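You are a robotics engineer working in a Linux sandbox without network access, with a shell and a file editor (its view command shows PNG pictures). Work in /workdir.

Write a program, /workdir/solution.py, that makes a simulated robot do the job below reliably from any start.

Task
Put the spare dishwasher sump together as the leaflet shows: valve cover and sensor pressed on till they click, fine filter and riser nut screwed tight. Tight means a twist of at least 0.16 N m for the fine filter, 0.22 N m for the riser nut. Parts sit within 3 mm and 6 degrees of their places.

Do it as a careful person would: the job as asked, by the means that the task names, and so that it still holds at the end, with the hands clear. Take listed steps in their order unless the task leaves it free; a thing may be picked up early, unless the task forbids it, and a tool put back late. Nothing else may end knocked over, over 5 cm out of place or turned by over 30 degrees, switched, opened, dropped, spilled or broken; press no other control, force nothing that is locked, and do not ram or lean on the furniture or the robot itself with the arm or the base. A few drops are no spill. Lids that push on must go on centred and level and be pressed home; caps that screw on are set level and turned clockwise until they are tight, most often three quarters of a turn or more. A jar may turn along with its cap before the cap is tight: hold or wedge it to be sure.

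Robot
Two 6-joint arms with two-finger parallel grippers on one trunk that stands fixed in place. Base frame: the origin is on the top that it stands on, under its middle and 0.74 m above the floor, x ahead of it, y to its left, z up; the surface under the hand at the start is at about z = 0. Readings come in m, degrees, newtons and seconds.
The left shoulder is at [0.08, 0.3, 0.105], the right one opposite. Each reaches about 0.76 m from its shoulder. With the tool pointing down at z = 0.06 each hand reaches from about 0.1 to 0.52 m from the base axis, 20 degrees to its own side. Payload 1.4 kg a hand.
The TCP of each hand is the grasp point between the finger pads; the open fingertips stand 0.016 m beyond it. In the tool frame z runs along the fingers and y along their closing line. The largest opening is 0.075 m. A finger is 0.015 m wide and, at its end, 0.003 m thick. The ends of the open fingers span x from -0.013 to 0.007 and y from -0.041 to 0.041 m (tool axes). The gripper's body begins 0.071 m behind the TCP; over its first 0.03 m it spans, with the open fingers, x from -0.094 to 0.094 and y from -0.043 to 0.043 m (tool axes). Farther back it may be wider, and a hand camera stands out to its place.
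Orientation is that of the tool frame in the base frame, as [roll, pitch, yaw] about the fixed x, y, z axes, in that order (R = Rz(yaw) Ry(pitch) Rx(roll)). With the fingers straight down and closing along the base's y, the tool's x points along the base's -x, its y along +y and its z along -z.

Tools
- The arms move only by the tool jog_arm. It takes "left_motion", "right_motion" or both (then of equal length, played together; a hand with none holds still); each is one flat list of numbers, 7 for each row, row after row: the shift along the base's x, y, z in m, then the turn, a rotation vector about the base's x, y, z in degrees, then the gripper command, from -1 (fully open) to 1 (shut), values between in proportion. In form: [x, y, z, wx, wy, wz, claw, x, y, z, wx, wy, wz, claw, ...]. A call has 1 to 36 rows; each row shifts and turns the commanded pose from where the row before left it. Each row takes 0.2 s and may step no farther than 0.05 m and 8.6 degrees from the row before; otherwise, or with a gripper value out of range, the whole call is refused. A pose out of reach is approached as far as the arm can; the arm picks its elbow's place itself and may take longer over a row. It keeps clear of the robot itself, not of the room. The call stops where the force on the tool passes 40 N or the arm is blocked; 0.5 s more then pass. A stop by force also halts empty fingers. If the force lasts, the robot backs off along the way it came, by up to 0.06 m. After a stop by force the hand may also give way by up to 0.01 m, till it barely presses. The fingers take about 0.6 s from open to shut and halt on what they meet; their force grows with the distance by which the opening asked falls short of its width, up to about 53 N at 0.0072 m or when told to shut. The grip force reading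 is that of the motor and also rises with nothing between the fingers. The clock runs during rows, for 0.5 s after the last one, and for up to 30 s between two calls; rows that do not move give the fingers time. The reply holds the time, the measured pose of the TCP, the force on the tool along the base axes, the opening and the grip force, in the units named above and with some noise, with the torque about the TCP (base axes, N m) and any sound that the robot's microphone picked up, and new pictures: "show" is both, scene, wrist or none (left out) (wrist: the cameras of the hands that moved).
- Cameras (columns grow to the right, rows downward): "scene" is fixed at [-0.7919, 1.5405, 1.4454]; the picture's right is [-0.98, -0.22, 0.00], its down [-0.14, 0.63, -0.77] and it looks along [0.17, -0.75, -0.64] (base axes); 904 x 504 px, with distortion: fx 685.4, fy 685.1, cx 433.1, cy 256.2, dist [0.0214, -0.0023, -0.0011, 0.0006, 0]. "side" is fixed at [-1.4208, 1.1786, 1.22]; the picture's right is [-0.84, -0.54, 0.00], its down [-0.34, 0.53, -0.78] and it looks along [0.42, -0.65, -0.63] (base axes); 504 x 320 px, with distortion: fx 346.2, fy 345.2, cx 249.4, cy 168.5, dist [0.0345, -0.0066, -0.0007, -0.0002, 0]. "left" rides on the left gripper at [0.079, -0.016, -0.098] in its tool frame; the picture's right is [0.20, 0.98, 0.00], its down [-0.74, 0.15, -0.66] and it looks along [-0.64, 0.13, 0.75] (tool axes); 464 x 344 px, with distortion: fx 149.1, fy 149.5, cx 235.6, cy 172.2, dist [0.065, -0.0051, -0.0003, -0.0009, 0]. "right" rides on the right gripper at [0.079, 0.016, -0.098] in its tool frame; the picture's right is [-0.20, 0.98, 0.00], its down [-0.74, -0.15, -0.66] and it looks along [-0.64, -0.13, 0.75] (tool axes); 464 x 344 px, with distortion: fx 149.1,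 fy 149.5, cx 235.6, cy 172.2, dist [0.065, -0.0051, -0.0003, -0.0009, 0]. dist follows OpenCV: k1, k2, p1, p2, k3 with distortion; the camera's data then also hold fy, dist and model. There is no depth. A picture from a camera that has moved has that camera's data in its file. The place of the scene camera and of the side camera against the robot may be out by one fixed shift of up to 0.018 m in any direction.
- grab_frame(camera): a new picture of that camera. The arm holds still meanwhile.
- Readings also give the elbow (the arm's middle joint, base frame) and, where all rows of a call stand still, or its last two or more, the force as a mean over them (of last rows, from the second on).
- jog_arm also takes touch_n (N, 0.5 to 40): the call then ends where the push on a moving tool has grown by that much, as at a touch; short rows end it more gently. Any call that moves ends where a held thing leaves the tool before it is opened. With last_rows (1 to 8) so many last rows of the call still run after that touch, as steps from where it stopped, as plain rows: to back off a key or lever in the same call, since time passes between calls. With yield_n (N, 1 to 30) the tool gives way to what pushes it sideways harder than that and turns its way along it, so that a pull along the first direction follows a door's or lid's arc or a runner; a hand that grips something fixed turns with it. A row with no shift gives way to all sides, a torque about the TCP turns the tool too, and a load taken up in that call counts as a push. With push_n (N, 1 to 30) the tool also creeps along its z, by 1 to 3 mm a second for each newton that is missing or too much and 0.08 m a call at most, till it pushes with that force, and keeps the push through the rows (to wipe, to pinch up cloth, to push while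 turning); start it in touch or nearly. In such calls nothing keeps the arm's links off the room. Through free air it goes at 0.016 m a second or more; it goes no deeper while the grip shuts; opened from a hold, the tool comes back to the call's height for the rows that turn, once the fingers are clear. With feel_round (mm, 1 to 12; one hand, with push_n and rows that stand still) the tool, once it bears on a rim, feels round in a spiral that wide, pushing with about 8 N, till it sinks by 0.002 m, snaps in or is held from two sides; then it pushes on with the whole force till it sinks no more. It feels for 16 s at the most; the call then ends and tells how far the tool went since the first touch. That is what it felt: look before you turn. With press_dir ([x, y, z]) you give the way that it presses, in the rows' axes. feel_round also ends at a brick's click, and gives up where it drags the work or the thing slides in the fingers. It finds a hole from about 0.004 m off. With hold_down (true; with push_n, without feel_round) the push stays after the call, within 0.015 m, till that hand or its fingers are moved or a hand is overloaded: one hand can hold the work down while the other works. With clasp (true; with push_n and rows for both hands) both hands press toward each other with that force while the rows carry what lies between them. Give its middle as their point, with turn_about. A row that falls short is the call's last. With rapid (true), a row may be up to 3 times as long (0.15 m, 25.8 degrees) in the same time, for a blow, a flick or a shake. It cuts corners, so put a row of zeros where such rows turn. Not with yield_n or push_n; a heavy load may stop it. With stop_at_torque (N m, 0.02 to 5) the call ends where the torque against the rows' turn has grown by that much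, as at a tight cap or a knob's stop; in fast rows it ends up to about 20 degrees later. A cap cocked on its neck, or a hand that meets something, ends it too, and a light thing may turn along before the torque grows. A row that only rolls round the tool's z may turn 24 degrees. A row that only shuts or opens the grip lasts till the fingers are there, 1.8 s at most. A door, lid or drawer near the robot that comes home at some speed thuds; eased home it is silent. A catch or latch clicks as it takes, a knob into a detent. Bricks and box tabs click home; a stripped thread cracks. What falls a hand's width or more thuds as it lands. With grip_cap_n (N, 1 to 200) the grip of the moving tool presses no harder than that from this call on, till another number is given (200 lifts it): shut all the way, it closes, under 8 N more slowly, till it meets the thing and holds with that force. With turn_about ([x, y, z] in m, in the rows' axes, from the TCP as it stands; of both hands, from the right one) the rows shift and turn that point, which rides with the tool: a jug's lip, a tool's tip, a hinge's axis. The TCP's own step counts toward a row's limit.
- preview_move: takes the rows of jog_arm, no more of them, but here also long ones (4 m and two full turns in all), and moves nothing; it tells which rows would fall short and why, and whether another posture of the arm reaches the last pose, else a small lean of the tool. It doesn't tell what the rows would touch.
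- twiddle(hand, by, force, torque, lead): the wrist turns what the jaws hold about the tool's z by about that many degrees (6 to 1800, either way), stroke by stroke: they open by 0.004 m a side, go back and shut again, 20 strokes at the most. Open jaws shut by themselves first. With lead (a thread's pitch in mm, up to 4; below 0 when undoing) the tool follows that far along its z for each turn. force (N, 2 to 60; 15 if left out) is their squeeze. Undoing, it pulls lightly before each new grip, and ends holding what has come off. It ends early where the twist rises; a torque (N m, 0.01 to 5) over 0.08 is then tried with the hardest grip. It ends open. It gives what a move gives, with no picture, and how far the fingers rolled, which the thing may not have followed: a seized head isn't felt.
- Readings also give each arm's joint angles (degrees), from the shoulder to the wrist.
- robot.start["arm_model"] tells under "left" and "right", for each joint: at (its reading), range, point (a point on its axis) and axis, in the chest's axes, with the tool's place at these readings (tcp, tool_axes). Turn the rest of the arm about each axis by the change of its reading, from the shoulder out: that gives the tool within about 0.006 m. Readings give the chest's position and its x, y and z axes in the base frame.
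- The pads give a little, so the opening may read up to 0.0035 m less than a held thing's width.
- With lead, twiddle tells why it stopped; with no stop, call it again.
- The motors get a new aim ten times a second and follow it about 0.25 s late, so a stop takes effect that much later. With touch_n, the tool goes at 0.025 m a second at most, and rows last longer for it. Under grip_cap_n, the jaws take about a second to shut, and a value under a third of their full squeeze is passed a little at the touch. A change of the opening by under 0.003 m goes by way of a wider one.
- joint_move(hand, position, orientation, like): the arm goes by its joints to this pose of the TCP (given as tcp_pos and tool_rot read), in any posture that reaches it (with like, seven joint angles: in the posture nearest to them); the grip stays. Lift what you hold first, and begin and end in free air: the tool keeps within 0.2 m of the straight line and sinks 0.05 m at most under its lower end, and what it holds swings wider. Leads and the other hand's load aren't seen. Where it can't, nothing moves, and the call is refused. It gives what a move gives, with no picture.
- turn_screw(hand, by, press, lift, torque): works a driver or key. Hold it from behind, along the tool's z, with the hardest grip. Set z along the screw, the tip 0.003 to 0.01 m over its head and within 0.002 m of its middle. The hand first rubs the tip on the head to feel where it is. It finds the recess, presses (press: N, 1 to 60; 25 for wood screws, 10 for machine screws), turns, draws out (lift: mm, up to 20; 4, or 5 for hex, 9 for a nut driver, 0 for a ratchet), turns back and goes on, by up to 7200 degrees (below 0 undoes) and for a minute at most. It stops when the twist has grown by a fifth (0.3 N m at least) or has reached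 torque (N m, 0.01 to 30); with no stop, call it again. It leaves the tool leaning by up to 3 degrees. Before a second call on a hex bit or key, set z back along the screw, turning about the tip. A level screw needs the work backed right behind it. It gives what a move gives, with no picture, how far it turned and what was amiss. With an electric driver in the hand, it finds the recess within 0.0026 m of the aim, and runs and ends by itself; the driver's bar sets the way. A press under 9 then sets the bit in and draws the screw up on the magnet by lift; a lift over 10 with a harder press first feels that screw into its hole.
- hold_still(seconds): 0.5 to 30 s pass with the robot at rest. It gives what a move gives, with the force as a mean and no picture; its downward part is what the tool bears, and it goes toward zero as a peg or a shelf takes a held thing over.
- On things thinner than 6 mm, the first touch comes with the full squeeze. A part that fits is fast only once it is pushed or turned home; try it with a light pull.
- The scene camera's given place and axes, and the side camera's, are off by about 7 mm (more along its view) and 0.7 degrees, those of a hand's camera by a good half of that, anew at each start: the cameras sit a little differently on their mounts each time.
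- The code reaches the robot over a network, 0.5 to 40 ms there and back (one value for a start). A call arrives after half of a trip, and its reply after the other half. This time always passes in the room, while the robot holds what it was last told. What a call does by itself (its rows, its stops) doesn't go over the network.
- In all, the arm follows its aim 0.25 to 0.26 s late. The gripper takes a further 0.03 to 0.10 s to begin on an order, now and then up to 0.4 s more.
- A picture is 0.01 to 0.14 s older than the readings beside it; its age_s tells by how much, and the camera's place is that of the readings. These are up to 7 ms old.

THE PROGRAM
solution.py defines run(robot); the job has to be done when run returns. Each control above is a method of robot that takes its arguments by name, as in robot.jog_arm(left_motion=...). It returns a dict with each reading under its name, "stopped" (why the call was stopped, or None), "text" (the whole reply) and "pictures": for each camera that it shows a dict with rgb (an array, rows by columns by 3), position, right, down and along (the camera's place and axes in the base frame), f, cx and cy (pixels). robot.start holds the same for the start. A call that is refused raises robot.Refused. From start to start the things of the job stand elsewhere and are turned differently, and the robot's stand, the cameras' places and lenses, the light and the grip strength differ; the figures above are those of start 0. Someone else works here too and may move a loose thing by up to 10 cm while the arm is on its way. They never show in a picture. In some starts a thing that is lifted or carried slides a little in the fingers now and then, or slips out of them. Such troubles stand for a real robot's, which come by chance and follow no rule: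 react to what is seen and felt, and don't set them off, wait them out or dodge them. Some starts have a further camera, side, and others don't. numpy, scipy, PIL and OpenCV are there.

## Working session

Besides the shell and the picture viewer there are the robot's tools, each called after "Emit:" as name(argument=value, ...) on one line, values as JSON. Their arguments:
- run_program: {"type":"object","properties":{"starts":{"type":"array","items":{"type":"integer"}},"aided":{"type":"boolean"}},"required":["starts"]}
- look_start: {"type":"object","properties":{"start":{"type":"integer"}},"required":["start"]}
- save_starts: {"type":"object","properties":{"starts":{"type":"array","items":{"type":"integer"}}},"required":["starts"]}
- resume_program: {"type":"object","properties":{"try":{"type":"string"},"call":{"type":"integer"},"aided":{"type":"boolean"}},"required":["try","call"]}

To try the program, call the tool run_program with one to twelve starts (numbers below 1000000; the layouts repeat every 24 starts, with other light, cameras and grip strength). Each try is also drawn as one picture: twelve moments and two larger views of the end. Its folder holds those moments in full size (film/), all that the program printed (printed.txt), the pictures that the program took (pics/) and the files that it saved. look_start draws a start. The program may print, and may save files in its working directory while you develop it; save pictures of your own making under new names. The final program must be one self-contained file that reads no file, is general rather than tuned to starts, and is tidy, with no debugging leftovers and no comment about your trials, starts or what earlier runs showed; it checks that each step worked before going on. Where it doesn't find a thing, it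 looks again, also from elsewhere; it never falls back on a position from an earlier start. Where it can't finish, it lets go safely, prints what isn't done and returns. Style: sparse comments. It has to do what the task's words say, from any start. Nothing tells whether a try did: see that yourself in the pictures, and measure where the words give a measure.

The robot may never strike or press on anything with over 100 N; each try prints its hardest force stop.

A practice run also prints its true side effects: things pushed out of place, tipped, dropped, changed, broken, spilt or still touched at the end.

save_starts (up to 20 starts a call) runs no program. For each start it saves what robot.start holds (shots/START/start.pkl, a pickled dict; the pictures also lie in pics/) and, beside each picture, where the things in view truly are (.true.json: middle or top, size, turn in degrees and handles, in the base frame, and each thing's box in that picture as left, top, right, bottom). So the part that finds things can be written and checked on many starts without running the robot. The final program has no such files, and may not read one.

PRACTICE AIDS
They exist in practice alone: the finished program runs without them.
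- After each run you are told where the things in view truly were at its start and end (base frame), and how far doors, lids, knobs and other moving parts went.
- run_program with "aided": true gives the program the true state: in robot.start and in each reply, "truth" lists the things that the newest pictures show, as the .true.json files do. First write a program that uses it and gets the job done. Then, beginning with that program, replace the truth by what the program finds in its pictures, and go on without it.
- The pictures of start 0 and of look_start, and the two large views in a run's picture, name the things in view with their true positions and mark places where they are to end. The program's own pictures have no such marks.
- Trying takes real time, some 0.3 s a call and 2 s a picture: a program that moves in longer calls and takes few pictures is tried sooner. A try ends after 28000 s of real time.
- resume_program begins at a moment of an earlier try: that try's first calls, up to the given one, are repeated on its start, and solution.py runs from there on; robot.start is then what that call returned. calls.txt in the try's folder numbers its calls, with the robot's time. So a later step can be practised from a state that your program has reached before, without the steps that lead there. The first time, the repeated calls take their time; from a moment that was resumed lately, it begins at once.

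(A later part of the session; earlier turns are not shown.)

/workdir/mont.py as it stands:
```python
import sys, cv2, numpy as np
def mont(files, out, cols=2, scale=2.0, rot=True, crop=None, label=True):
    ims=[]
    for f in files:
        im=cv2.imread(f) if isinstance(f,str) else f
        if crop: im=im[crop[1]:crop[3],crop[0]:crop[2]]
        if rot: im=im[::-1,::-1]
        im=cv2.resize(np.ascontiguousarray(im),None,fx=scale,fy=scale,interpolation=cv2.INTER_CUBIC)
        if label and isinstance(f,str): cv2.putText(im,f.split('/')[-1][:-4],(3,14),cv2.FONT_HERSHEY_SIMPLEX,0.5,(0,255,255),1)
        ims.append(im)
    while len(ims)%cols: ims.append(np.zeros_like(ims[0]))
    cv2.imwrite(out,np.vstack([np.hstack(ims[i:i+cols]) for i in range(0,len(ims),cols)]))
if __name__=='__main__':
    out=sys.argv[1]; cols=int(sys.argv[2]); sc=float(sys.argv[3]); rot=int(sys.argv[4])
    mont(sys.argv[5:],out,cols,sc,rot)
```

View /workdir/v/a.png

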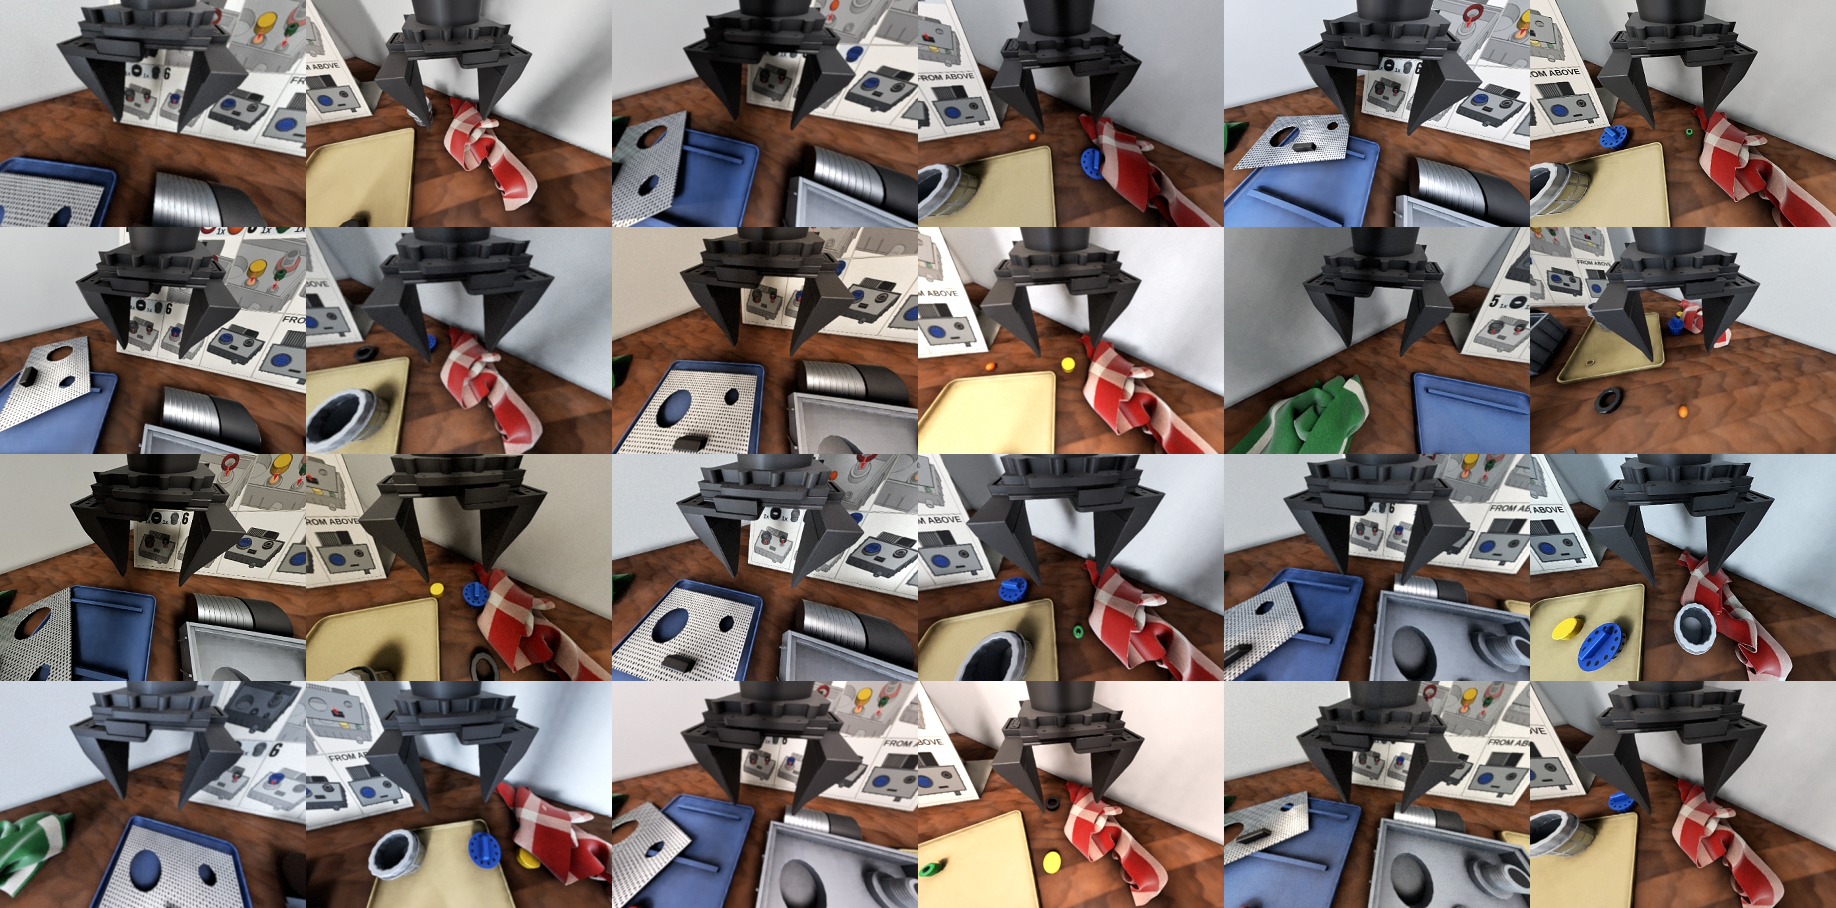

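View /workdir/v/b.png

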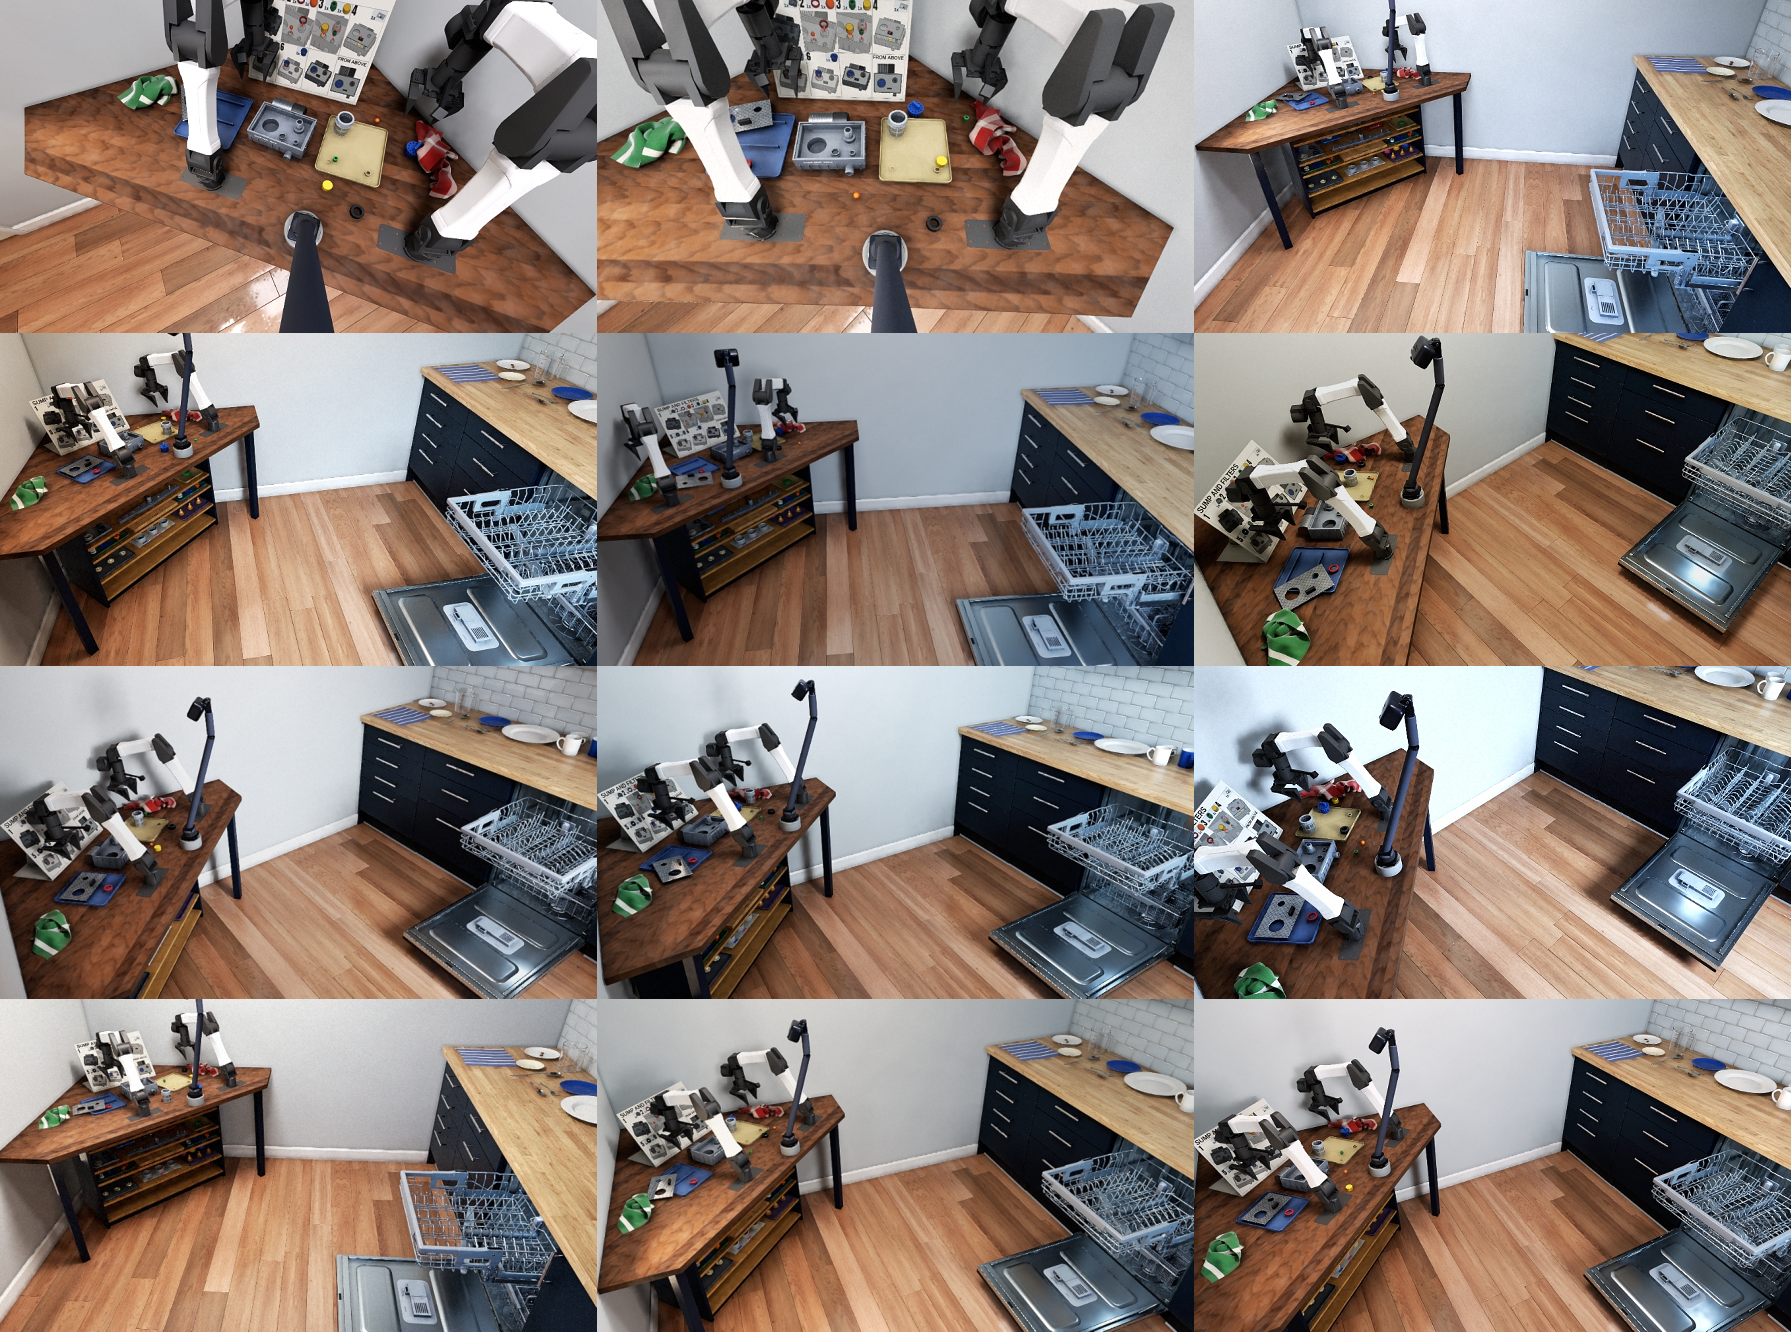

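```bash
cd /workdir; cat > kin0.py <<'E'
import numpy as np, pickle
from scipy.spatial.transform import Rotation as Rot
def rodr(a, t):
    K=np.array([[0,-a[2],a[1]],[a[2],0,-a[0]],[-a[1],a[0],0]])
    return np.eye(3)+np.sin(t)*K+(1-np.cos(t))*K@K
def fk(m, q, chest):
    R=np.eye(3); p=np.zeros(3); fr=[]
    for i in range(7):
        a=np.array(m['axis'][i],float)
        if not a.any(): continue
        a/=np.linalg.norm(a)
        c=np.array(m['point'][i]); Ri=rodr(a,np.radians(q[i]-m['at'][i]))
        fr.append((R@c+p+chest,R@a))
        p=p+R@(c-Ri@c); R=R@Ri
    return R@np.array(m['tcp'])+p+chest, R@np.array(m['tool_axes']).T, fr
E
python3 - <<'E'
from kin0 import *
np.set_printoptions(precision=4,suppress=True,linewidth=160)
L=pickle.load(open('runs/004_start0/log.pkl','rb'))
S=pickle.load(open('shots/0/start.pkl','rb'))
ch=np.array(S['chest position'])
for r in L[::3]:
  for h in ('left','right'):
    p,R,_=fk(S['arm_model'][h],r[h+'_joint angles'],ch)
    Rr=Rot.from_euler('xyz',r[h+'_tool_rot'],degrees=True).as_matrix()
    o=''
    if h in r['pictures']:
        c=r['pictures'][h]; Rc=np.array([c['right'],c['down'],c['along']]).T
        o=(Rr.T@(c['position']-r[h+'_tcp_pos']), Rot.from_matrix(Rr.T@Rc).as_rotvec(degrees=True), R.T@(c['position']-p))
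        print(h,1000*(p-r[h+'_tcp_pos']),Rot.from_matrix(R@Rr.T).as_rotvec(degrees=True),o)
print({k:v for k,v in L[-1]['pictures']['right'].items() if k!='rgb'})
print(L[-1]['truth'][:3])
for s in (0,1,6,17):
  S=pickle.load(open(f'shots/{s}/start.pkl','rb'))
  for h in ('left','right'):
    p,R,fr=fk(S['arm_model'][h],[0,0,0,90,90,90,0],np.array(S['chest position']))
    print(s,h,p,R.round(3).tolist(),[ (a.round(4).tolist(),b.round(3).tolist()) for a,b in fr] if s==0 else '')
for s in range(30):
  S=pickle.load(open(f'shots/{s}/start.pkl','rb'))
  o=[]
  for h in ('left','right'):
    c=S['pictures'][h]; Rc=np.array([c['right'],c['down'],c['along']]).T
    Rr=Rot.from_euler('xyz',S[h+'_tool_rot'],degrees=True).as_matrix()
    o+=[1000*Rr.T@(c['position']-S[h+'_tcp_pos']), Rot.from_matrix(Rr.T@Rc).as_rotvec(degrees=True)]
  print(s,*[x.round(1) for x in o],c['f'],c['cx'],c['cy'],c['dist'][:2])
E
```

```text
left [0.1043 0.0148 0.3168] [ 0.0037 -0.107  -0.0947] (array([ 0.0779, -0.016 , -0.0977]), array([-34.4128, -27.9393,  74.7342]), array([ 0.0778, -0.0162, -0.0975]))
left [0.1771 0.4948 0.0897] [-0.006  -0.0233 -0.057 ] (array([ 0.0782, -0.0161, -0.0971]), array([-34.3561, -27.9747,  74.7396]), array([ 0.0783, -0.0167, -0.0971]))
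left [0.2369 0.0231 0.2952] [0.0312 0.0163 0.0455] (array([ 0.078 , -0.0165, -0.0976]), array([-34.3894, -27.8843,  74.7196]), array([ 0.0784, -0.0164, -0.0974]))
left [-0.2208  0.0308  0.0285] [ 0.0269 -0.0332 -0.0358] (array([ 0.0784, -0.016 , -0.0974]), array([-34.3605, -27.9522,  74.7231]), array([ 0.0781, -0.0161, -0.0974]))
left [-0.1231  0.067   0.1914] [ 0.0076 -0.0614  0.0048] (array([ 0.0781, -0.016 , -0.0976]), array([-34.4299, -27.9301,  74.6676]), array([ 0.0778, -0.0161, -0.0975]))
left [ 0.2323  0.5527 -0.0122] [ 0.0015 -0.0085  0.0053] (array([ 0.078 , -0.0159, -0.0977]), array([-34.3377, -27.909 ,  74.6538]), array([ 0.0782, -0.0164, -0.0977]))
right [-0.2857  0.1248 -0.0327] [-0.0245 -0.0359  0.0021] (array([ 0.0788,  0.0154, -0.0971]), array([-29.5618, -36.2477,  96.7677]), array([ 0.0785,  0.0152, -0.0972]))
right [-0.2908  0.2095  0.0616] [-0.0049  0.0766  0.0021] (array([ 0.0788,  0.0155, -0.0975]), array([-29.4543, -36.2041,  96.8226]), array([ 0.0786,  0.0153, -0.0973]))
{'position': array([ 0.0397, -0.0027,  0.1573]), 'right': array([ 0.1996,  0.9799, -0.0044]), 'down': array([ 0.7411, -0.1481,  0.6549]), 'along': array([ 0.6411, -0.1339, -0.7557]), 'f': 149.1, 'cx': 235.6, 'cy': 172.2, 'fy': 149.5, 'dist': array([ 0.065 , -0.0051, -0.0003, -0.0009,  0.    ]), 'model': 'radial', 'age_s': 0.04}
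[{'name': 'spare sump unit', 'centre': [0.319, 0.159, 0.041], 'size': [0.19, 0.204, 0.081], 'yaw': -91.0, 'tilt': 0, 'foot_top_z': [0.0, 0.081]}, {'name': 'valve ball', 'centre': [0.105, 0.045, 0.008], 'size': [0.016, 0.016, 0.016], 'yaw': -162.0, 'tilt': 0, 'foot_top_z': [0.0, 0.016]}, {'name': 'riser seal', 'centre': [0.207, 0.387, 0.016], 'size': [0.034, 0.034, 0.009], 'yaw': -81.0, 'tilt': 0, 'foot_top_z': [0.012, 0.021]}]
0 left [0.2809 0.3002 0.1888] [[-1.0, -0.0, 0.0], [-0.0, 1.0, 0.0], [-0.0, 0.0, -1.0]] [([0.0599, 0.3002, 0.0642], [0.0, 0.0, -1.0]), ([0.0799, 0.3002, 0.1051], [-0.0, 1.0, 0.0]), ([0.0799, 0.3001, 0.3691], [-0.0, 1.0, -0.0]), ([0.3249, 0.3002, 0.4292], [-0.0, 1.0, 0.0]), ([0.3643, 0.3003, 0.3551], [1.0, 0.0, 0.0]), ([0.3249, 0.3003, 0.3198], [-0.0, -0.0, 1.0])]
0 right [ 0.2809 -0.2998  0.1888] [[-1.0, -0.0, -0.0], [-0.0, 1.0, 0.0], [0.0, 0.0, -1.0]] [([0.0599, -0.2998, 0.0642], [0.0, 0.0, 1.0]), ([0.0799, -0.2998, 0.1051], [0.0, 1.0, 0.0]), ([0.0799, -0.2998, 0.3692], [0.0, 1.0, -0.0]), ([0.3249, -0.2997, 0.4291], [0.0, 1.0, -0.0]), ([0.3644, -0.2999, 0.3551], [-1.0, 0.0, 0.0]), ([0.3249, -0.2998, 0.3198], [-0.0, 0.0, -1.0])]
1 left [0.2808 0.3002 0.1887] [[-1.0, -0.0, 0.0], [0.0, 1.0, -0.0], [-0.0, -0.0, -1.0]] 
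1 right [ 0.2808 -0.2998  0.1888] [[-1.0, 0.0, -0.0], [0.0, 1.0, -0.0], [0.0, -0.0, -1.0]] 
6 left [0.281  0.3002 0.1886] [[-1.0, -0.0, 0.0], [-0.0, 1.0, 0.0], [-0.0, 0.0, -1.0]] 
6 right [ 0.281  -0.2999  0.1886] [[-1.0, 0.0, 0.0], [-0.0, 1.0, -0.0], [-0.0, -0.0, -1.0]] 
17 left [0.2809 0.3    0.1887] [[-1.0, 0.0, 0.0], [0.0, 1.0, 0.0], [-0.0, 0.0, -1.0]] 
17 right [ 0.2809 -0.3     0.1887] [[-1.0, 0.0, 0.0], [-0.0, 1.0, -0.0], [-0.0, -0.0, -1.0]] 
0 [ 78.1 -16.2 -97.8] [-34.4 -28.   74.6] [ 79.1  15.5 -97.2] [-29.5 -36.3  96.8] 149.1 235.6 172.2 [ 0.065  -0.0051]
1 [ 79.3 -15.6 -97.3] [-34.5 -28.1  74.8] [ 77.2  16.6 -97.4] [-29.5 -36.3  96.8] 149.1 235.6 172.2 [ 0.065  -0.0051]
2 [ 79.  -16.8 -97.5] [-34.4 -28.   74.8] [ 79.   16.9 -97.4] [-29.5 -36.2  96.9] 149.1 235.6 172.2 [ 0.065  -0.0051]
3 [ 77.5 -16.5 -97.6] [-34.4 -28.   74.7] [ 78.9  15.7 -97.4] [-29.6 -36.2  96.8] 149.1 235.6 172.2 [ 0.065  -0.0051]
4 [ 77.8 -16.6 -97.4] [-34.4 -27.8  74.7] [ 79.4  16.1 -97.1] [-29.5 -36.1  96.8] 149.1 235.6 172.2 [ 0.065  -0.0051]
5 [ 78.9 -15.7 -97.7] [-34.3 -28.   74.6] [ 77.8  16.  -97.7] [-29.4 -36.3  96.8] 149.1 235.6 172.2 [ 0.065  -0.0051]
6 [ 78.9 -16.6 -97.6] [-34.4 -28.   74.6] [ 78.4  17.3 -97.8] [-29.5 -36.2  96.8] 149.1 235.6 172.2 [ 0.065  -0.0051]
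7 [ 79.3 -16.  -97.8] [-34.3 -27.9  74.7] [ 78.1  17.2 -97.6] [-29.5 -36.1  96.8] 149.1 235.6 172.2 [ 0.065  -0.0051]
8 [ 78.6 -17.3 -97.3] [-34.3 -28.   74.7] [ 79.4  16.5 -97. ] [-29.4 -36.4  96.8] 149.1 235.6 172.2 [ 0.065  -0.0051]
9 [ 79.1 -16.7 -97.4] [-34.4 -28.   74.6] [ 78.3  17.  -97.9] [-29.5 -36.3  96.7] 149.1 235.6 172.2 [ 0.065  -0.0051]
10 [ 78.1 -15.5 -97.6] [-34.3 -27.9  74.8] [ 78.4  15.4 -97.3] [-29.5 -36.2  96.8] 149.1 235.6 172.2 [ 0.065  -0.0051]
11 [ 78.5 -17.3 -97.8] [-34.4 -28.   74.6] [ 79.6  16.6 -97. ] [-29.5 -36.3  96.7] 149.1 235.6 172.2 [ 0.065  -0.0051]
12 [ 78.5 -17.  -97.6] [-34.4 -28.   74.7] [ 79.5  16.9 -97. ] [-29.6 -36.2  96.8] 149.1 235.6 172.2 [ 0.065  -0.0051]
13 [ 78.8 -15.6 -97.6] [-34.3 -28.   74.8] [ 77.4  16.1 -97.3] [-29.4 -36.2  96.9] 149.1 235.6 172.2 [ 0.065  -0.0051]
14 [ 78.8 -15.7 -97.7] [-34.3 -28.   74.7] [ 77.7  15.9 -97.2] [-29.5 -36.3  96.8] 149.1 235.6 172.2 [ 0.065  -0.0051]
15 [ 79.2 -16.6 -97.4] [-34.4 -28.   74.7] [ 78.2  16.9 -97.3] [-29.5 -36.3  96.7] 149.1 235.6 172.2 [ 0.065  -0.0051]
16 [ 78.7 -16.8 -97.8] [-34.4 -27.9  74.7] [ 78.9  17.3 -97.2] [-29.5 -36.2  96.8] 149.1 235.6 172.2 [ 0.065  -0.0051]
17 [ 79.4 -16.1 -97.5] [-34.4 -27.9  74.7] [ 77.6  17.1 -97.4] [-29.5 -36.1  96.9] 149.1 235.6 172.2 [ 0.065  -0.0051]
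18 [ 78.5 -16.8 -97. ] [-34.4 -27.9  74.7] [ 79.3  15.9 -97.4] [-29.6 -36.2  96.8] 149.1 235.6 172.2 [ 0.065  -0.0051]
19 [ 78.8 -17.  -97.3] [-34.3 -28.   74.7] [ 79.   17.3 -97.4] [-29.5 -36.2  96.7] 149.1 235.6 172.2 [ 0.065  -0.0051]
20 [ 77.9 -15.8 -97.5] [-34.3 -28.   74.8] [ 78.5  15.  -97. ] [-29.5 -36.3  96.9] 149.1 235.6 172.2 [ 0.065  -0.0051]
21 [ 78.4 -16.2 -97.9] [-34.3 -27.9  74.6] [ 78.4  15.7 -97.4] [-29.4 -36.2  96.8] 149.1 235.6 172.2 [ 0.065  -0.0051]
22 [ 79.1 -16.5 -97.7] [-34.3 -27.9  74.6] [ 78.2  17.1 -97.4] [-29.5 -36.2  96.8] 149.1 235.6 172.2 [ 0.065  -0.0051]
23 [ 79.  -16.7 -97.7] [-34.4 -28.   74.7] [ 78.5  17.3 -97.6] [-29.6 -36.3  96.8] 149.1 235.6 172.2 [ 0.065  -0.0051]
24 [ 79.3 -16.6 -97.7] [-34.4 -28.1  74.7] [ 78.2  17.  -97.6] [-29.5 -36.4  96.9] 149.1 235.6 172.2 [ 0.065  -0.0051]
25 [ 78.1 -15.5 -97.6] [-34.3 -27.9  74.6] [ 78.4  15.4 -97.5] [-29.5 -36.2  96.7] 149.1 235.6 172.2 [ 0.065  -0.0051]
26 [ 78.2 -16.2 -97.8] [-34.4 -28.   74.6] [ 79.2  15.7 -97.3] [-29.6 -36.3  96.8] 149.1 235.6 172.2 [ 0.065  -0.0051]
27 [ 77.5 -16.5 -97.5] [-34.3 -27.9  74.6] [ 79.7  15.3 -97. ] [-29.5 -36.3  96.8] 149.1 235.6 172.2 [ 0.065  -0.0051]
28 [ 78.1 -15.9 -97.3] [-34.4 -28.   74.7] [ 78.8  15.5 -97.4] [-29.5 -36.3  96.8] 149.1 235.6 172.2 [ 0.065  -0.0051]
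29 [ 78.4 -15.9 -97.7] [-34.3 -27.9  74.6] [ 78.   15.6 -97.5] [-29.5 -36.2  96.8] 149.1 235.6 172.2 [ 0.065  -0.0051]
```

```bash
cd /workdir; mkdir -p src
cat > dev.py <<'E'
import numpy as np, pickle, cv2, json, glob
from scipy.spatial.transform import Rotation as Rot
np.set_printoptions(precision=4,suppress=True,linewidth=170)
def rodr(v):
    return cv2.Rodrigues(np.asarray(v,float).reshape(3))[0]
def rvec(R):
    return Rot.from_matrix(R).as_rotvec()
DOWN=np.diag([-1.,1,-1])
def tool(yaw=0,pitch=0,roll=0):
    return rodr([0,0,np.radians(yaw)])@rodr([0,-np.radians(pitch),0])@rodr([np.radians(roll),0,0])@DOWN
J=[0,1,3,4,5,6]
class Chain:
    def __init__(s,start,h):
        m=start['arm_model'][h]; ch=np.array(start['chest position'])
        s.ax=np.array(m['axis'],float)[J]; s.ax/=np.linalg.norm(s.ax,axis=1)[:,None]
        s.pt=np.array(m['point'],float)[J]+ch; s.at=np.radians(np.array(m['at'])[J])
        s.lim=np.radians(np.array(m['range'])[J]); s.p0=np.array(m['tcp'])+ch
        s.R0=Rot.from_matrix(np.array(m['tool_axes']).T).as_matrix()
    def fk(s,q):
        R=np.eye(3); p=np.zeros(3); P=np.zeros((6,3)); A=np.zeros((6,3))
        for i in range(6):
            P[i]=R@s.pt[i]+p; A[i]=R@s.ax[i]
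            Ri=rodr(s.ax[i]*(q[i]-s.at[i]))
            p=p+R@(s.pt[i]-Ri@s.pt[i]); R=R@Ri
        return R@s.p0+p,R@s.R0,P,A
    def ik(s,p,R,q=None):
        if q is None:
            q=np.radians([0,20,80,70,90,0.]); a=np.arctan2(p[1]-s.pt[0,1],p[0]-s.pt[0,0]); q[0]=a*s.ax[0,2]
            y=np.arctan2(-R[1,0],-R[0,0]); q[5]=((y-a+np.pi)%(2*np.pi)-np.pi)*np.sign(s.ax[5,2])
        q=np.array(q,float)
        for it in range(60):
            p1,R1,P,A=s.fk(q)
            e=np.r_[p-p1,0.2*cv2.Rodrigues(R@R1.T)[0].ravel()]
            if e@e<1e-10: return q,True
            Jm=np.r_[np.cross(A,p1-P).T,0.2*A.T]
            d=np.linalg.solve(Jm.T@Jm+1e-5*np.eye(6),Jm.T@e)
            q+=d*min(1,0.3/np.abs(d).max())
        return q,False
    def margin(s,q): return np.degrees(np.minimum(q-s.lim[:,0],s.lim[:,1]-q).min())
E
python3 - <<'E'
from dev import *
S=pickle.load(open('shots/0/start.pkl','rb'))
c=Chain(S,'left')
print('max z tool down vs radius from J1 axis')
for yaw in (0,45,90):
  o=[]
  for r in np.arange(0.08,0.62,0.03):
    zs=[z for z in np.arange(0,0.25,0.005) if (lambda q,ok: ok and c.margin(q)>1)(*c.ik(np.array([0.06+r,0.3,z]),tool(yaw)))]
    o.append('%.2f:%s'%(r,('%.0f-%.0f'%(1000*min(zs),1000*max(zs))) if zs else '-'))
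  print(yaw,' '.join(o))
for pit in (10,20,-10,-20):
  o=[]
  for r in np.arange(0.08,0.68,0.03):
    zs=[z for z in np.arange(0,0.35,0.005) if (lambda q,ok: ok and c.margin(q)>1)(*c.ik(np.array([0.06+r,0.3,z]),tool(0,pit)))]
    o.append('%.2f:%s'%(r,('%.0f-%.0f'%(1000*min(zs),1000*max(zs))) if zs else '-'))
  print('pitch',pit,' '.join(o))
E
```

```text
max z tool down vs radius from J1 axis
0 0.08:0-130 0.11:0-150 0.14:0-160 0.17:0-170 0.20:0-170 0.23:0-175 0.26:0-170 0.29:0-165 0.32:0-155 0.35:0-140 0.38:0-120 0.41:0-95 0.44:0-60 0.47:0-5 0.50:- 0.53:- 0.56:- 0.59:- 0.62:-
45 0.08:0-125 0.11:0-145 0.14:0-155 0.17:0-165 0.20:0-170 0.23:0-175 0.26:0-170 0.29:0-170 0.32:0-160 0.35:0-145 0.38:0-130 0.41:0-110 0.44:0-75 0.47:0-30 0.50:- 0.53:- 0.56:- 0.59:- 0.62:-
90 0.08:0-105 0.11:0-125 0.14:0-145 0.17:0-155 0.20:0-165 0.23:0-170 0.26:0-175 0.29:0-170 0.32:0-170 0.35:0-160 0.38:0-145 0.41:0-130 0.44:0-110 0.47:0-75 0.50:0-30 0.53:- 0.56:- 0.59:- 0.62:-
pitch 10 0.08:0-145 0.11:0-170 0.14:0-185 0.17:0-200 0.20:0-205 0.23:0-210 0.26:0-210 0.29:0-210 0.32:0-205 0.35:0-195 0.38:0-180 0.41:0-160 0.44:0-135 0.47:0-100 0.50:0-45 0.53:- 0.56:- 0.59:- 0.62:- 0.65:- 0.68:-
pitch 20 0.08:0-165 0.11:0-195 0.14:0-215 0.17:0-230 0.20:0-245 0.23:0-250 0.26:0-255 0.29:0-255 0.32:0-250 0.35:0-245 0.38:0-235 0.41:0-220 0.44:0-200 0.47:0-170 0.50:0-135 0.53:0-75 0.56:- 0.59:- 0.62:- 0.65:- 0.68:-
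pitch -10 0.08:0-120 0.11:0-130 0.14:0-135 0.17:0-140 0.20:0-140 0.23:0-135 0.26:0-130 0.29:0-120 0.32:0-105 0.35:0-85 0.38:0-55 0.41:0-20 0.44:- 0.47:- 0.50:- 0.53:- 0.56:- 0.59:- 0.62:- 0.65:- 0.68:-
pitch -20 0.08:0-105 0.11:0-115 0.14:0-115 0.17:0-115 0.20:0-110 0.23:0-100 0.26:0-90 0.29:0-70 0.32:0-50 0.35:0-20 0.38:- 0.41:- 0.44:- 0.47:- 0.50:- 0.53:- 0.56:- 0.59:- 0.62:- 0.65:- 0.68:-
```

```bash
cd /workdir; cat > explore_base.py <<'E'
import numpy as np, pickle, cv2
from scipy.spatial.transform import Rotation as Rot
np.set_printoptions(precision=4,suppress=True,linewidth=170)
DOWN=np.diag([-1.,1,-1])
def rodr(v): return cv2.Rodrigues(np.asarray(v,float).reshape(3))[0]
def tool(yaw=0,pitch=0,roll=0):
    return rodr([0,0,np.radians(yaw)])@rodr([0,-np.radians(pitch),0])@rodr([np.radians(roll),0,0])@DOWN
def pose(r,h): return np.array(r[h+'_tcp_pos']), Rot.from_euler('xyz', r[h+'_tool_rot'], degrees=True).as_matrix()
LOG=[]
class X:
    def __init__(s,robot): s.robot=robot; s.r=robot.start; LOG.append(s.r); s.g={'left':-1,'right':-1}
    def jog(s,h,rows,**k):
        r=s.robot.jog_arm(**{h+'_motion':[float(v) for v in np.ravel(rows)]},**k); s.r=r; LOG.append(r); return r
    def show(s,h,tag=''):
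        r=s.r; print(tag,h,r[h+'_tcp_pos'],r[h+'_tool_rot'],r[h+'_contact_force'],r[h+'_grip_width'],r[h+'_grip_force'],r['stopped'],r['t'],[k+':'+str(r[k]) for k in r if 'reach' in k or 'sound' in k])
    def go(s,h,p,R,g=None,show='wrist',**k):
        if g is not None: s.g[h]=g
        p0,R0=pose(s.r,h); d=np.array(p)-p0; w=Rot.from_matrix(R@R0.T).as_rotvec(degrees=True)
        n=int(max(np.linalg.norm(d)/0.03,np.linalg.norm(w)/7,1))+1
        r=s.jog(h,[[*(d/n),*(w/n),s.g[h]]]*n+[[0]*6+[s.g[h]]],show=show,**k); s.show(h,'go %s'%np.round(p,3)); return r
    def save(s): pickle.dump(LOG,open('log.pkl','wb'))
E
cat explore_base.py > solution.py; cat >> solution.py <<'E'
def run(robot):
    x=X(robot); h='left'
    x.go(h,[0.3,0.2,0.13],tool(),show='none')
    for i in range(3): x.jog(h,[0]*6+[-1]); x.show(h,'zero')
    for i in range(8): x.jog(h,[0.001,0,0,0,0,0,-1]); x.show(h,'+x')
    for i in range(8): x.jog(h,[-0.001,0,0,0,0,0,-1]); x.show(h,'-x')
    for i in range(6): x.jog(h,[0,0.001,0,0,0,0,-1]); x.show(h,'+y')
    for i in range(6): x.jog(h,[0,0,-0.001,0,0,0,-1]); x.show(h,'-z')
    for i in range(6): x.jog(h,[0,0,0.001,0,0,0,-1]); x.show(h,'+z')
    for yaw in (-100,-70,-40,-10,20,50,80):
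        x.go(h,[0.31,0.16,0.125],tool(yaw))
    for yaw in (60,20,-20,-60,-100):
        x.go(h,[0.29,0.2,0.11],tool(yaw))
    for yaw in (-100,-60,-20,20,60):
        x.go(h,[0.3,0.11,0.115],tool(yaw))
    for p,R in [([0.26,0.16,0.11],tool(0,10)),([0.2,0.16,0.1],tool(0,25)),([0.15,0.12,0.12],tool(-20,10)),([0.16,0.05,0.07],tool(-40,0)),([0.22,0.0,0.1],tool(-40,0)),([0.32,0.0,0.09],tool(-30,5)),([0.35,0.1,0.2],tool(-20,20)),([0.3,0.2,0.22],tool(0,20)),([0.3,0.3,0.16],tool(-30,0)),([0.3,0.4,0.13],tool(-60,0)),([0.25,0.45,0.12],tool(0,0)),([0.35,0.45,0.12],tool(20,0)),([0.4,0.35,0.11],tool(-30,0)),([0.2,0.35,0.09],tool(-30,0,10)),([0.25,0.3,0.12],tool(0,0,-15)),([0.33,0.16,0.12],tool(0,0))]:
        x.go(h,p,R)
    for g in (-0.5,0,0.5,1): x.go(h,[0.33,0.16,0.12],tool(0,0),g)
    x.go(h,[0.25,0.42,0.13],tool(0,0),-1)
    h='right'
    for p,R in [([0.3,-0.1,0.12],tool(30,0)),([0.3,0.0,0.12],tool(60,5)),([0.3,0.07,0.13],tool(70,20)),([0.2,0.03,0.12],tool(50,0)),([0.2,-0.1,0.15],tool(20,0)),([0.2,-0.2,0.15],tool(20,0)),([0.3,-0.2,0.15],tool(0,0)),([0.35,-0.1,0.11],tool(0,5)),([0.3,-0.15,0.11],tool(-40,0)),([0.3,-0.15,0.11],tool(80,0)),([0.22,-0.3,0.11],tool(60,0))]:
        x.go(h,p,R)
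    x.save()
E
```

```text
(no output)
```

Emit:
run_program(starts=[0,8], aided=true)

```text
start 0: the program ran to its end; ended at 121 s after 87 calls; force stops 0; side effects: none; picture: runs/005_start0/film.png
truly, at the start (base frame, m): spare sump unit middle [0.319, 0.159, 0.041], turned -91.0 degrees; valve ball middle [0.105, 0.045, 0.008], turned -162.0 degrees; riser seal middle [0.207, 0.387, 0.016], turned -81.0 degrees; sieve plate middle [0.227, 0.458, 0.025], turned 161.0 degrees; coarse strainer middle [0.376, -0.162, 0.029], turned 140.0 degrees; valve cover middle [0.31, -0.104, 0.012], turned 136.0 degrees; water sensor middle [0.107, -0.017, 0.01], turned -61.0 degrees; fine filter middle [0.303, -0.259, 0.034], turned -104.0 degrees; riser nut middle [0.281, -0.165, 0.013], turned 38.0 degrees; red tea towel middle [0.35, -0.327, 0.02], its own corners [[0.226, -0.326, 0.001], [0.316, -0.373, 0.001], [0.474, -0.258, 0.001], [0.396, -0.364, 0.02]], 19% lying open; blue parts tray middle [0.284, 0.399, 0.008], turned -81.0 degrees; beige parts tray middle [0.309, -0.091, 0.007], turned -88.0 degrees; sump leaflet middle [0.61, 0.17, 0.133], turned -91.0 degrees; green glass cloth middle [0.303, 0.647, 0.022], its own corners [[0.358, 0.699, 0.007], [0.318, 0.6, 0.001], [0.367, 0.617, 0.032], [0.238, 0.773, 0.001]], 25% lying open; beige narrow tray middle [0.311, -0.184, -0.305], turned -90.0 degrees
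truly, at the end (base frame, m): spare sump unit middle [0.319, 0.159, 0.041], turned -91.0 degrees; valve ball middle [0.105, 0.045, 0.008], turned -162.0 degrees; riser seal middle [0.207, 0.387, 0.016], turned -81.0 degrees; sieve plate middle [0.227, 0.458, 0.025], turned 161.0 degrees; coarse strainer middle [0.376, -0.162, 0.029], turned 140.0 degrees; valve cover middle [0.31, -0.104, 0.012], turned 136.0 degrees; water sensor middle [0.107, -0.017, 0.01], turned -61.0 degrees; fine filter middle [0.303, -0.259, 0.034], turned -104.0 degrees; riser nut middle [0.281, -0.165, 0.013], turned 38.0 degrees; blue parts tray middle [0.284, 0.399, 0.008], turned -81.0 degrees; red tea towel middle [0.35, -0.327, 0.02], its own corners [[0.226, -0.326, 0.001], [0.316, -0.373, 0.001], [0.474, -0.258, 0.001], [0.396, -0.364, 0.02]], 19% lying open; beige parts tray middle [0.309, -0.091, 0.007], turned -88.0 degrees; green glass cloth middle [0.303, 0.647, 0.022], its own corners [[0.358, 0.699, 0.007], [0.318, 0.6, 0.001], [0.367, 0.617, 0.032], [0.238, 0.773, 0.001]], 25% lying open; sump leaflet middle [0.61, 0.17, 0.133], turned -91.0 degrees; beige narrow tray middle [0.311, -0.184, -0.305], turned -90.0 degrees; grey narrow tray middle [0.311, 0.496, -0.305], turned -90.0 degrees
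.45 0.12] left [0.2507, 0.4509, 0.1198] [179.8, 0.0, 179.6] [-0.7, 0.1, -0.1] 0.075 0.1 None 82.0 []
go [0.35 0.45 0.12] left [0.3505, 0.4538, 0.1181] [179.9, 0.4, -159.8] [-0.7, -0.4, 0.1] 0.075 0.1 None 83.6 []
go [0.4  0.35 0.11] left [0.3993, 0.3482, 0.1132] [-180.0, 0.0, 150.1] [-1.8, 0.4, -0.2] 0.075 0.0 None 85.9 []
go [0.2  0.35 0.09] left [0.2023, 0.3488, 0.0882] [170.3, -0.3, 150.1] [0.9, 1.0, 0.7] 0.075 0.1 None 88.1 []
go [0.25 0.3  0.12] left [0.2459, 0.3001, 0.1199] [-165.2, 0.2, 179.6] [-0.9, -0.8, -0.6] 0.075 0.0 None 90.0 []
go [0.33 0.16 0.12] left [0.3326, 0.1608, 0.1207] [-179.8, 0.1, -179.9] [2.3, -0.5, 1.1] 0.075 0.0 None 92.0 []
go [0.33 0.16 0.12] left [0.3298, 0.1598, 0.1188] [179.9, -0.2, -179.7] [0.5, 0.0, -0.1] 0.056 0.1 None 93.2 []
go [0.33 0.16 0.12] left [0.3294, 0.1602, 0.1189] [179.8, -0.1, -179.9] [-0.4, 0.4, -0.4] 0.038 0.1 None 94.3 []
go [0.33 0.16 0.12] left [0.33, 0.1602, 0.1206] [180.0, 0.2, 179.9] [-0.3, -0.7, -0.6] 0.019 0.1 None 95.5 []
go [0.33 0.16 0.12] left [0.3296, 0.1601, 0.1207] [180.0, 0.2, 180.0] [0.3, 0.1, -1.5] 0.0 40.4 None 96.6 []
go [0.25 0.42 0.13] left [0.2481, 0.4214, 0.1303] [179.4, 0.0, 179.9] [-0.2, -0.8, 0.2] 0.075 0.1 None 99.4 []
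go [ 0.3  -0.1   0.12] right [0.2989, -0.0991, 0.1175] [179.9, -0.4, -150.1] [0.8, 0.6, 0.8] 0.075 0.0 None 101.2 []
go [0.3  0.   0.12] right [0.3013, -0.001, 0.122] [-179.8, 5.5, -120.1] [-2.9, -4.0, -1.5] 0.075 0.0 None 102.9 []
go [0.3  0.07 0.13] right [0.3006, 0.0687, 0.1282] [179.8, 19.5, -110.1] [0.9, 0.3, -0.2] 0.075 0.0 None 104.3 []
go [0.2  0.03 0.12] right [0.1998, 0.0299, 0.1224] [-180.0, 0.5, -129.5] [-0.3, -0.3, -0.6] 0.075 0.0 None 105.8 []
go [ 0.2  -0.1   0.15] right [0.1998, -0.0976, 0.1481] [-179.6, -0.3, -159.9] [0.8, 0.8, 0.2] 0.075 0.0 None 107.6 []
go [ 0.2  -0.2   0.15] right [0.2007, -0.2002, 0.1522] [179.8, 0.5, -160.4] [0.9, -0.3, -0.1] 0.075 0.1 None 109.2 []
go [ 0.3  -0.2   0.15] right [0.2962, -0.2003, 0.149] [-179.9, -0.4, -179.4] [-1.1, -0.5, -0.7] 0.075 0.2 None 110.7 []
go [ 0.35 -0.1   0.11] right [0.3528, -0.1019, 0.1113] [179.6, 5.0, 179.6] [-2.1, -0.8, 0.5] 0.075 0.2 None 112.5 []
go [ 0.3  -0.15  0.11] right [0.3019, -0.1477, 0.1082] [-179.7, 0.4, 140.3] [0.5, 0.7, 1.0] 0.075 0.1 None 114.4 []
go [ 0.3  -0.15  0.11] right [0.2996, -0.1498, 0.1097] [179.6, -0.4, -100.8] [1.2, 0.3, -0.3] 0.075 0.1 None 118.8 []
go [ 0.22 -0.3   0.11] right [0.22, -0.2988, 0.1104] [-179.5, 0.2, -119.7] [0.3, 0.5, -0.6] 0.075 0.1 None 120.8 []

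start 8: the program ran to its end; ended at 120 s after 87 calls; force stops 0; side effects: none; picture: runs/005_start8/film.png
truly, at the start (base frame, m): spare sump unit middle [0.315, 0.158, 0.041], turned -88.0 degrees; valve ball middle [0.185, 0.041, 0.008], turned -67.0 degrees; riser seal middle [0.215, 0.39, 0.016], turned -88.0 degrees; sieve plate middle [0.323, 0.393, 0.026], turned -88.0 degrees; coarse strainer middle [0.435, -0.115, 0.025], turned -113.0 degrees; valve cover middle [0.142, 0.066, 0.008], turned 24.0 degrees; water sensor middle [0.339, -0.224, 0.01], turned -151.0 degrees; fine filter middle [0.327, -0.125, 0.038], turned 133.0 degrees; riser nut middle [0.15, -0.127, 0.009], turned -64.0 degrees; red tea towel middle [0.35, -0.323, 0.021], its own corners [[0.225, -0.327, 0.001], [0.316, -0.373, 0.001], [0.49, -0.273, 0.001], [0.38, -0.37, 0.023]], 19% lying open; blue parts tray middle [0.293, 0.392, 0.008], turned -88.0 degrees; beige parts tray middle [0.299, -0.085, 0.007], turned -91.0 degrees; sump leaflet middle [0.586, 0.156, 0.133], turned -90.0 degrees; green glass cloth middle [0.303, 0.647, 0.022], its own corners [[0.358, 0.699, 0.007], [0.318, 0.6, 0.001], [0.367, 0.617, 0.032], [0.238, 0.773, 0.001]], 25% lying open; drain pump motor middle [0.361, 0.156, -0.271], turned -90.0 degrees; spares tray middle [0.361, 0.316, -0.306], turned -90.0 degrees
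truly, at the end (base frame, m): spare sump unit middle [0.315, 0.158, 0.041], turned -88.0 degrees; valve ball middle [0.185, 0.041, 0.008], turned -67.0 degrees; riser seal middle [0.215, 0.39, 0.016], turned -88.0 degrees; sieve plate middle [0.323, 0.393, 0.026], turned -88.0 degrees; coarse strainer middle [0.435, -0.115, 0.025], turned -113.0 degrees; valve cover middle [0.142, 0.066, 0.008], turned 24.0 degrees; water sensor middle [0.339, -0.224, 0.01], turned -151.0 degrees; fine filter middle [0.327, -0.125, 0.038], turned 133.0 degrees; riser nut middle [0.15, -0.127, 0.009], turned -64.0 degrees; blue parts tray middle [0.293, 0.392, 0.008], turned -88.0 degrees; red tea towel middle [0.35, -0.323, 0.021], its own corners [[0.225, -0.327, 0.001], [0.316, -0.373, 0.001], [0.49, -0.273, 0.001], [0.38, -0.37, 0.023]], 19% lying open; beige parts tray middle [0.299, -0.085, 0.007], turned -91.0 degrees; green glass cloth middle [0.303, 0.647, 0.022], its own corners [[0.358, 0.699, 0.007], [0.318, 0.6, 0.001], [0.367, 0.617, 0.032], [0.238, 0.773, 0.001]], 25% lying open; sump leaflet middle [0.586, 0.156, 0.133], turned -90.0 degrees; spray disc middle [0.241, -0.184, -0.302], turned -90.0 degrees; hub nut middle [0.203, 0.458, -0.3], turned -90.0 degrees
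o [0.25 0.45 0.12] left [0.25, 0.4508, 0.1203] [179.6, 0.1, 179.7] [-0.6, 0.0, -0.1] 0.075 0.0 None 81.6 []
go [0.35 0.45 0.12] left [0.3485, 0.4503, 0.1195] [179.9, 0.3, -160.0] [-2.0, -0.3, -0.5] 0.075 0.0 None 83.2 []
go [0.4  0.35 0.11] left [0.3995, 0.3503, 0.1106] [-179.7, -0.2, 150.6] [-0.3, 0.5, -0.2] 0.075 0.1 None 85.5 []
go [0.2  0.35 0.09] left [0.2012, 0.351, 0.0891] [170.2, -0.4, 149.8] [-0.5, 0.4, 1.1] 0.075 0.0 None 87.6 []
go [0.25 0.3  0.12] left [0.2489, 0.2996, 0.1196] [-165.2, 0.1, 179.7] [0.3, -0.9, -0.4] 0.075 0.0 None 89.6 []
go [0.33 0.16 0.12] left [0.3316, 0.159, 0.1208] [-179.6, 0.4, -179.6] [-1.3, 0.4, -0.9] 0.075 0.0 None 91.5 []
go [0.33 0.16 0.12] left [0.3304, 0.1601, 0.1203] [-180.0, 0.1, 179.9] [0.4, -0.6, -0.9] 0.056 0.1 None 92.7 []
go [0.33 0.16 0.12] left [0.3288, 0.1608, 0.1199] [179.7, -0.4, 180.0] [0.3, 0.0, 0.3] 0.038 0.2 None 93.8 []
go [0.33 0.16 0.12] left [0.3297, 0.1601, 0.1191] [179.7, -0.1, -179.9] [0.7, 0.4, -0.6] 0.019 0.1 None 95.0 []
go [0.33 0.16 0.12] left [0.3297, 0.1605, 0.1192] [-180.0, -0.2, 179.8] [0.4, 0.1, 0.4] 0.0 41.7 None 96.1 []
go [0.25 0.42 0.13] left [0.2502, 0.4197, 0.1305] [179.7, 0.5, 179.7] [0.8, -0.2, -0.9] 0.075 0.1 None 98.9 []
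go [ 0.3  -0.1   0.12] right [0.2997, -0.0993, 0.1198] [179.8, -0.3, -150.2] [0.0, 1.3, 0.4] 0.075 0.1 None 100.6 []
go [0.3  0.   0.12] right [0.3009, -0.0021, 0.1211] [-179.6, 5.5, -120.1] [-1.3, -0.9, -1.4] 0.075 0.0 None 102.4 []
go [0.3  0.07 0.13] right [0.3011, 0.07, 0.1288] [179.9, 19.7, -110.1] [0.7, 0.0, 0.9] 0.075 0.1 None 103.7 []
go [0.2  0.03 0.12] right [0.1999, 0.0307, 0.1203] [179.9, 0.2, -129.3] [0.7, 3.3, -0.1] 0.075 0.0 None 105.3 []
go [ 0.2  -0.1   0.15] right [0.2, -0.0983, 0.1495] [-179.9, 0.0, -160.1] [-0.2, 0.5, 0.7] 0.075 0.0 None 107.0 []
go [ 0.2  -0.2   0.15] right [0.1999, -0.2001, 0.1505] [-179.7, 0.2, -160.3] [0.7, 0.3, 0.3] 0.075 0.0 None 108.6 []
go [ 0.3  -0.2   0.15] right [0.2991, -0.2003, 0.1503] [179.8, -0.1, -179.6] [2.2, 0.0, 0.6] 0.075 0.0 None 110.1 []
go [ 0.35 -0.1   0.11] right [0.3485, -0.1014, 0.1102] [179.7, 4.7, 179.6] [-0.6, -0.8, -0.2] 0.075 0.1 None 111.7 []
go [ 0.3  -0.15  0.11] right [0.3009, -0.1492, 0.1082] [-179.8, 0.1, 140.2] [0.9, 0.3, 0.2] 0.075 0.1 None 113.6 []
go [ 0.3  -0.15  0.11] right [0.2993, -0.1496, 0.1101] [179.5, -0.2, -100.4] [-1.2, -1.5, -1.9] 0.075 0.0 None 118.0 []
go [ 0.22 -0.3   0.11] right [0.2219, -0.299, 0.1121] [-179.2, 0.2, -119.5] [0.5, 0.9, 0.6] 0.075 0.1 None 119.9 []
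```

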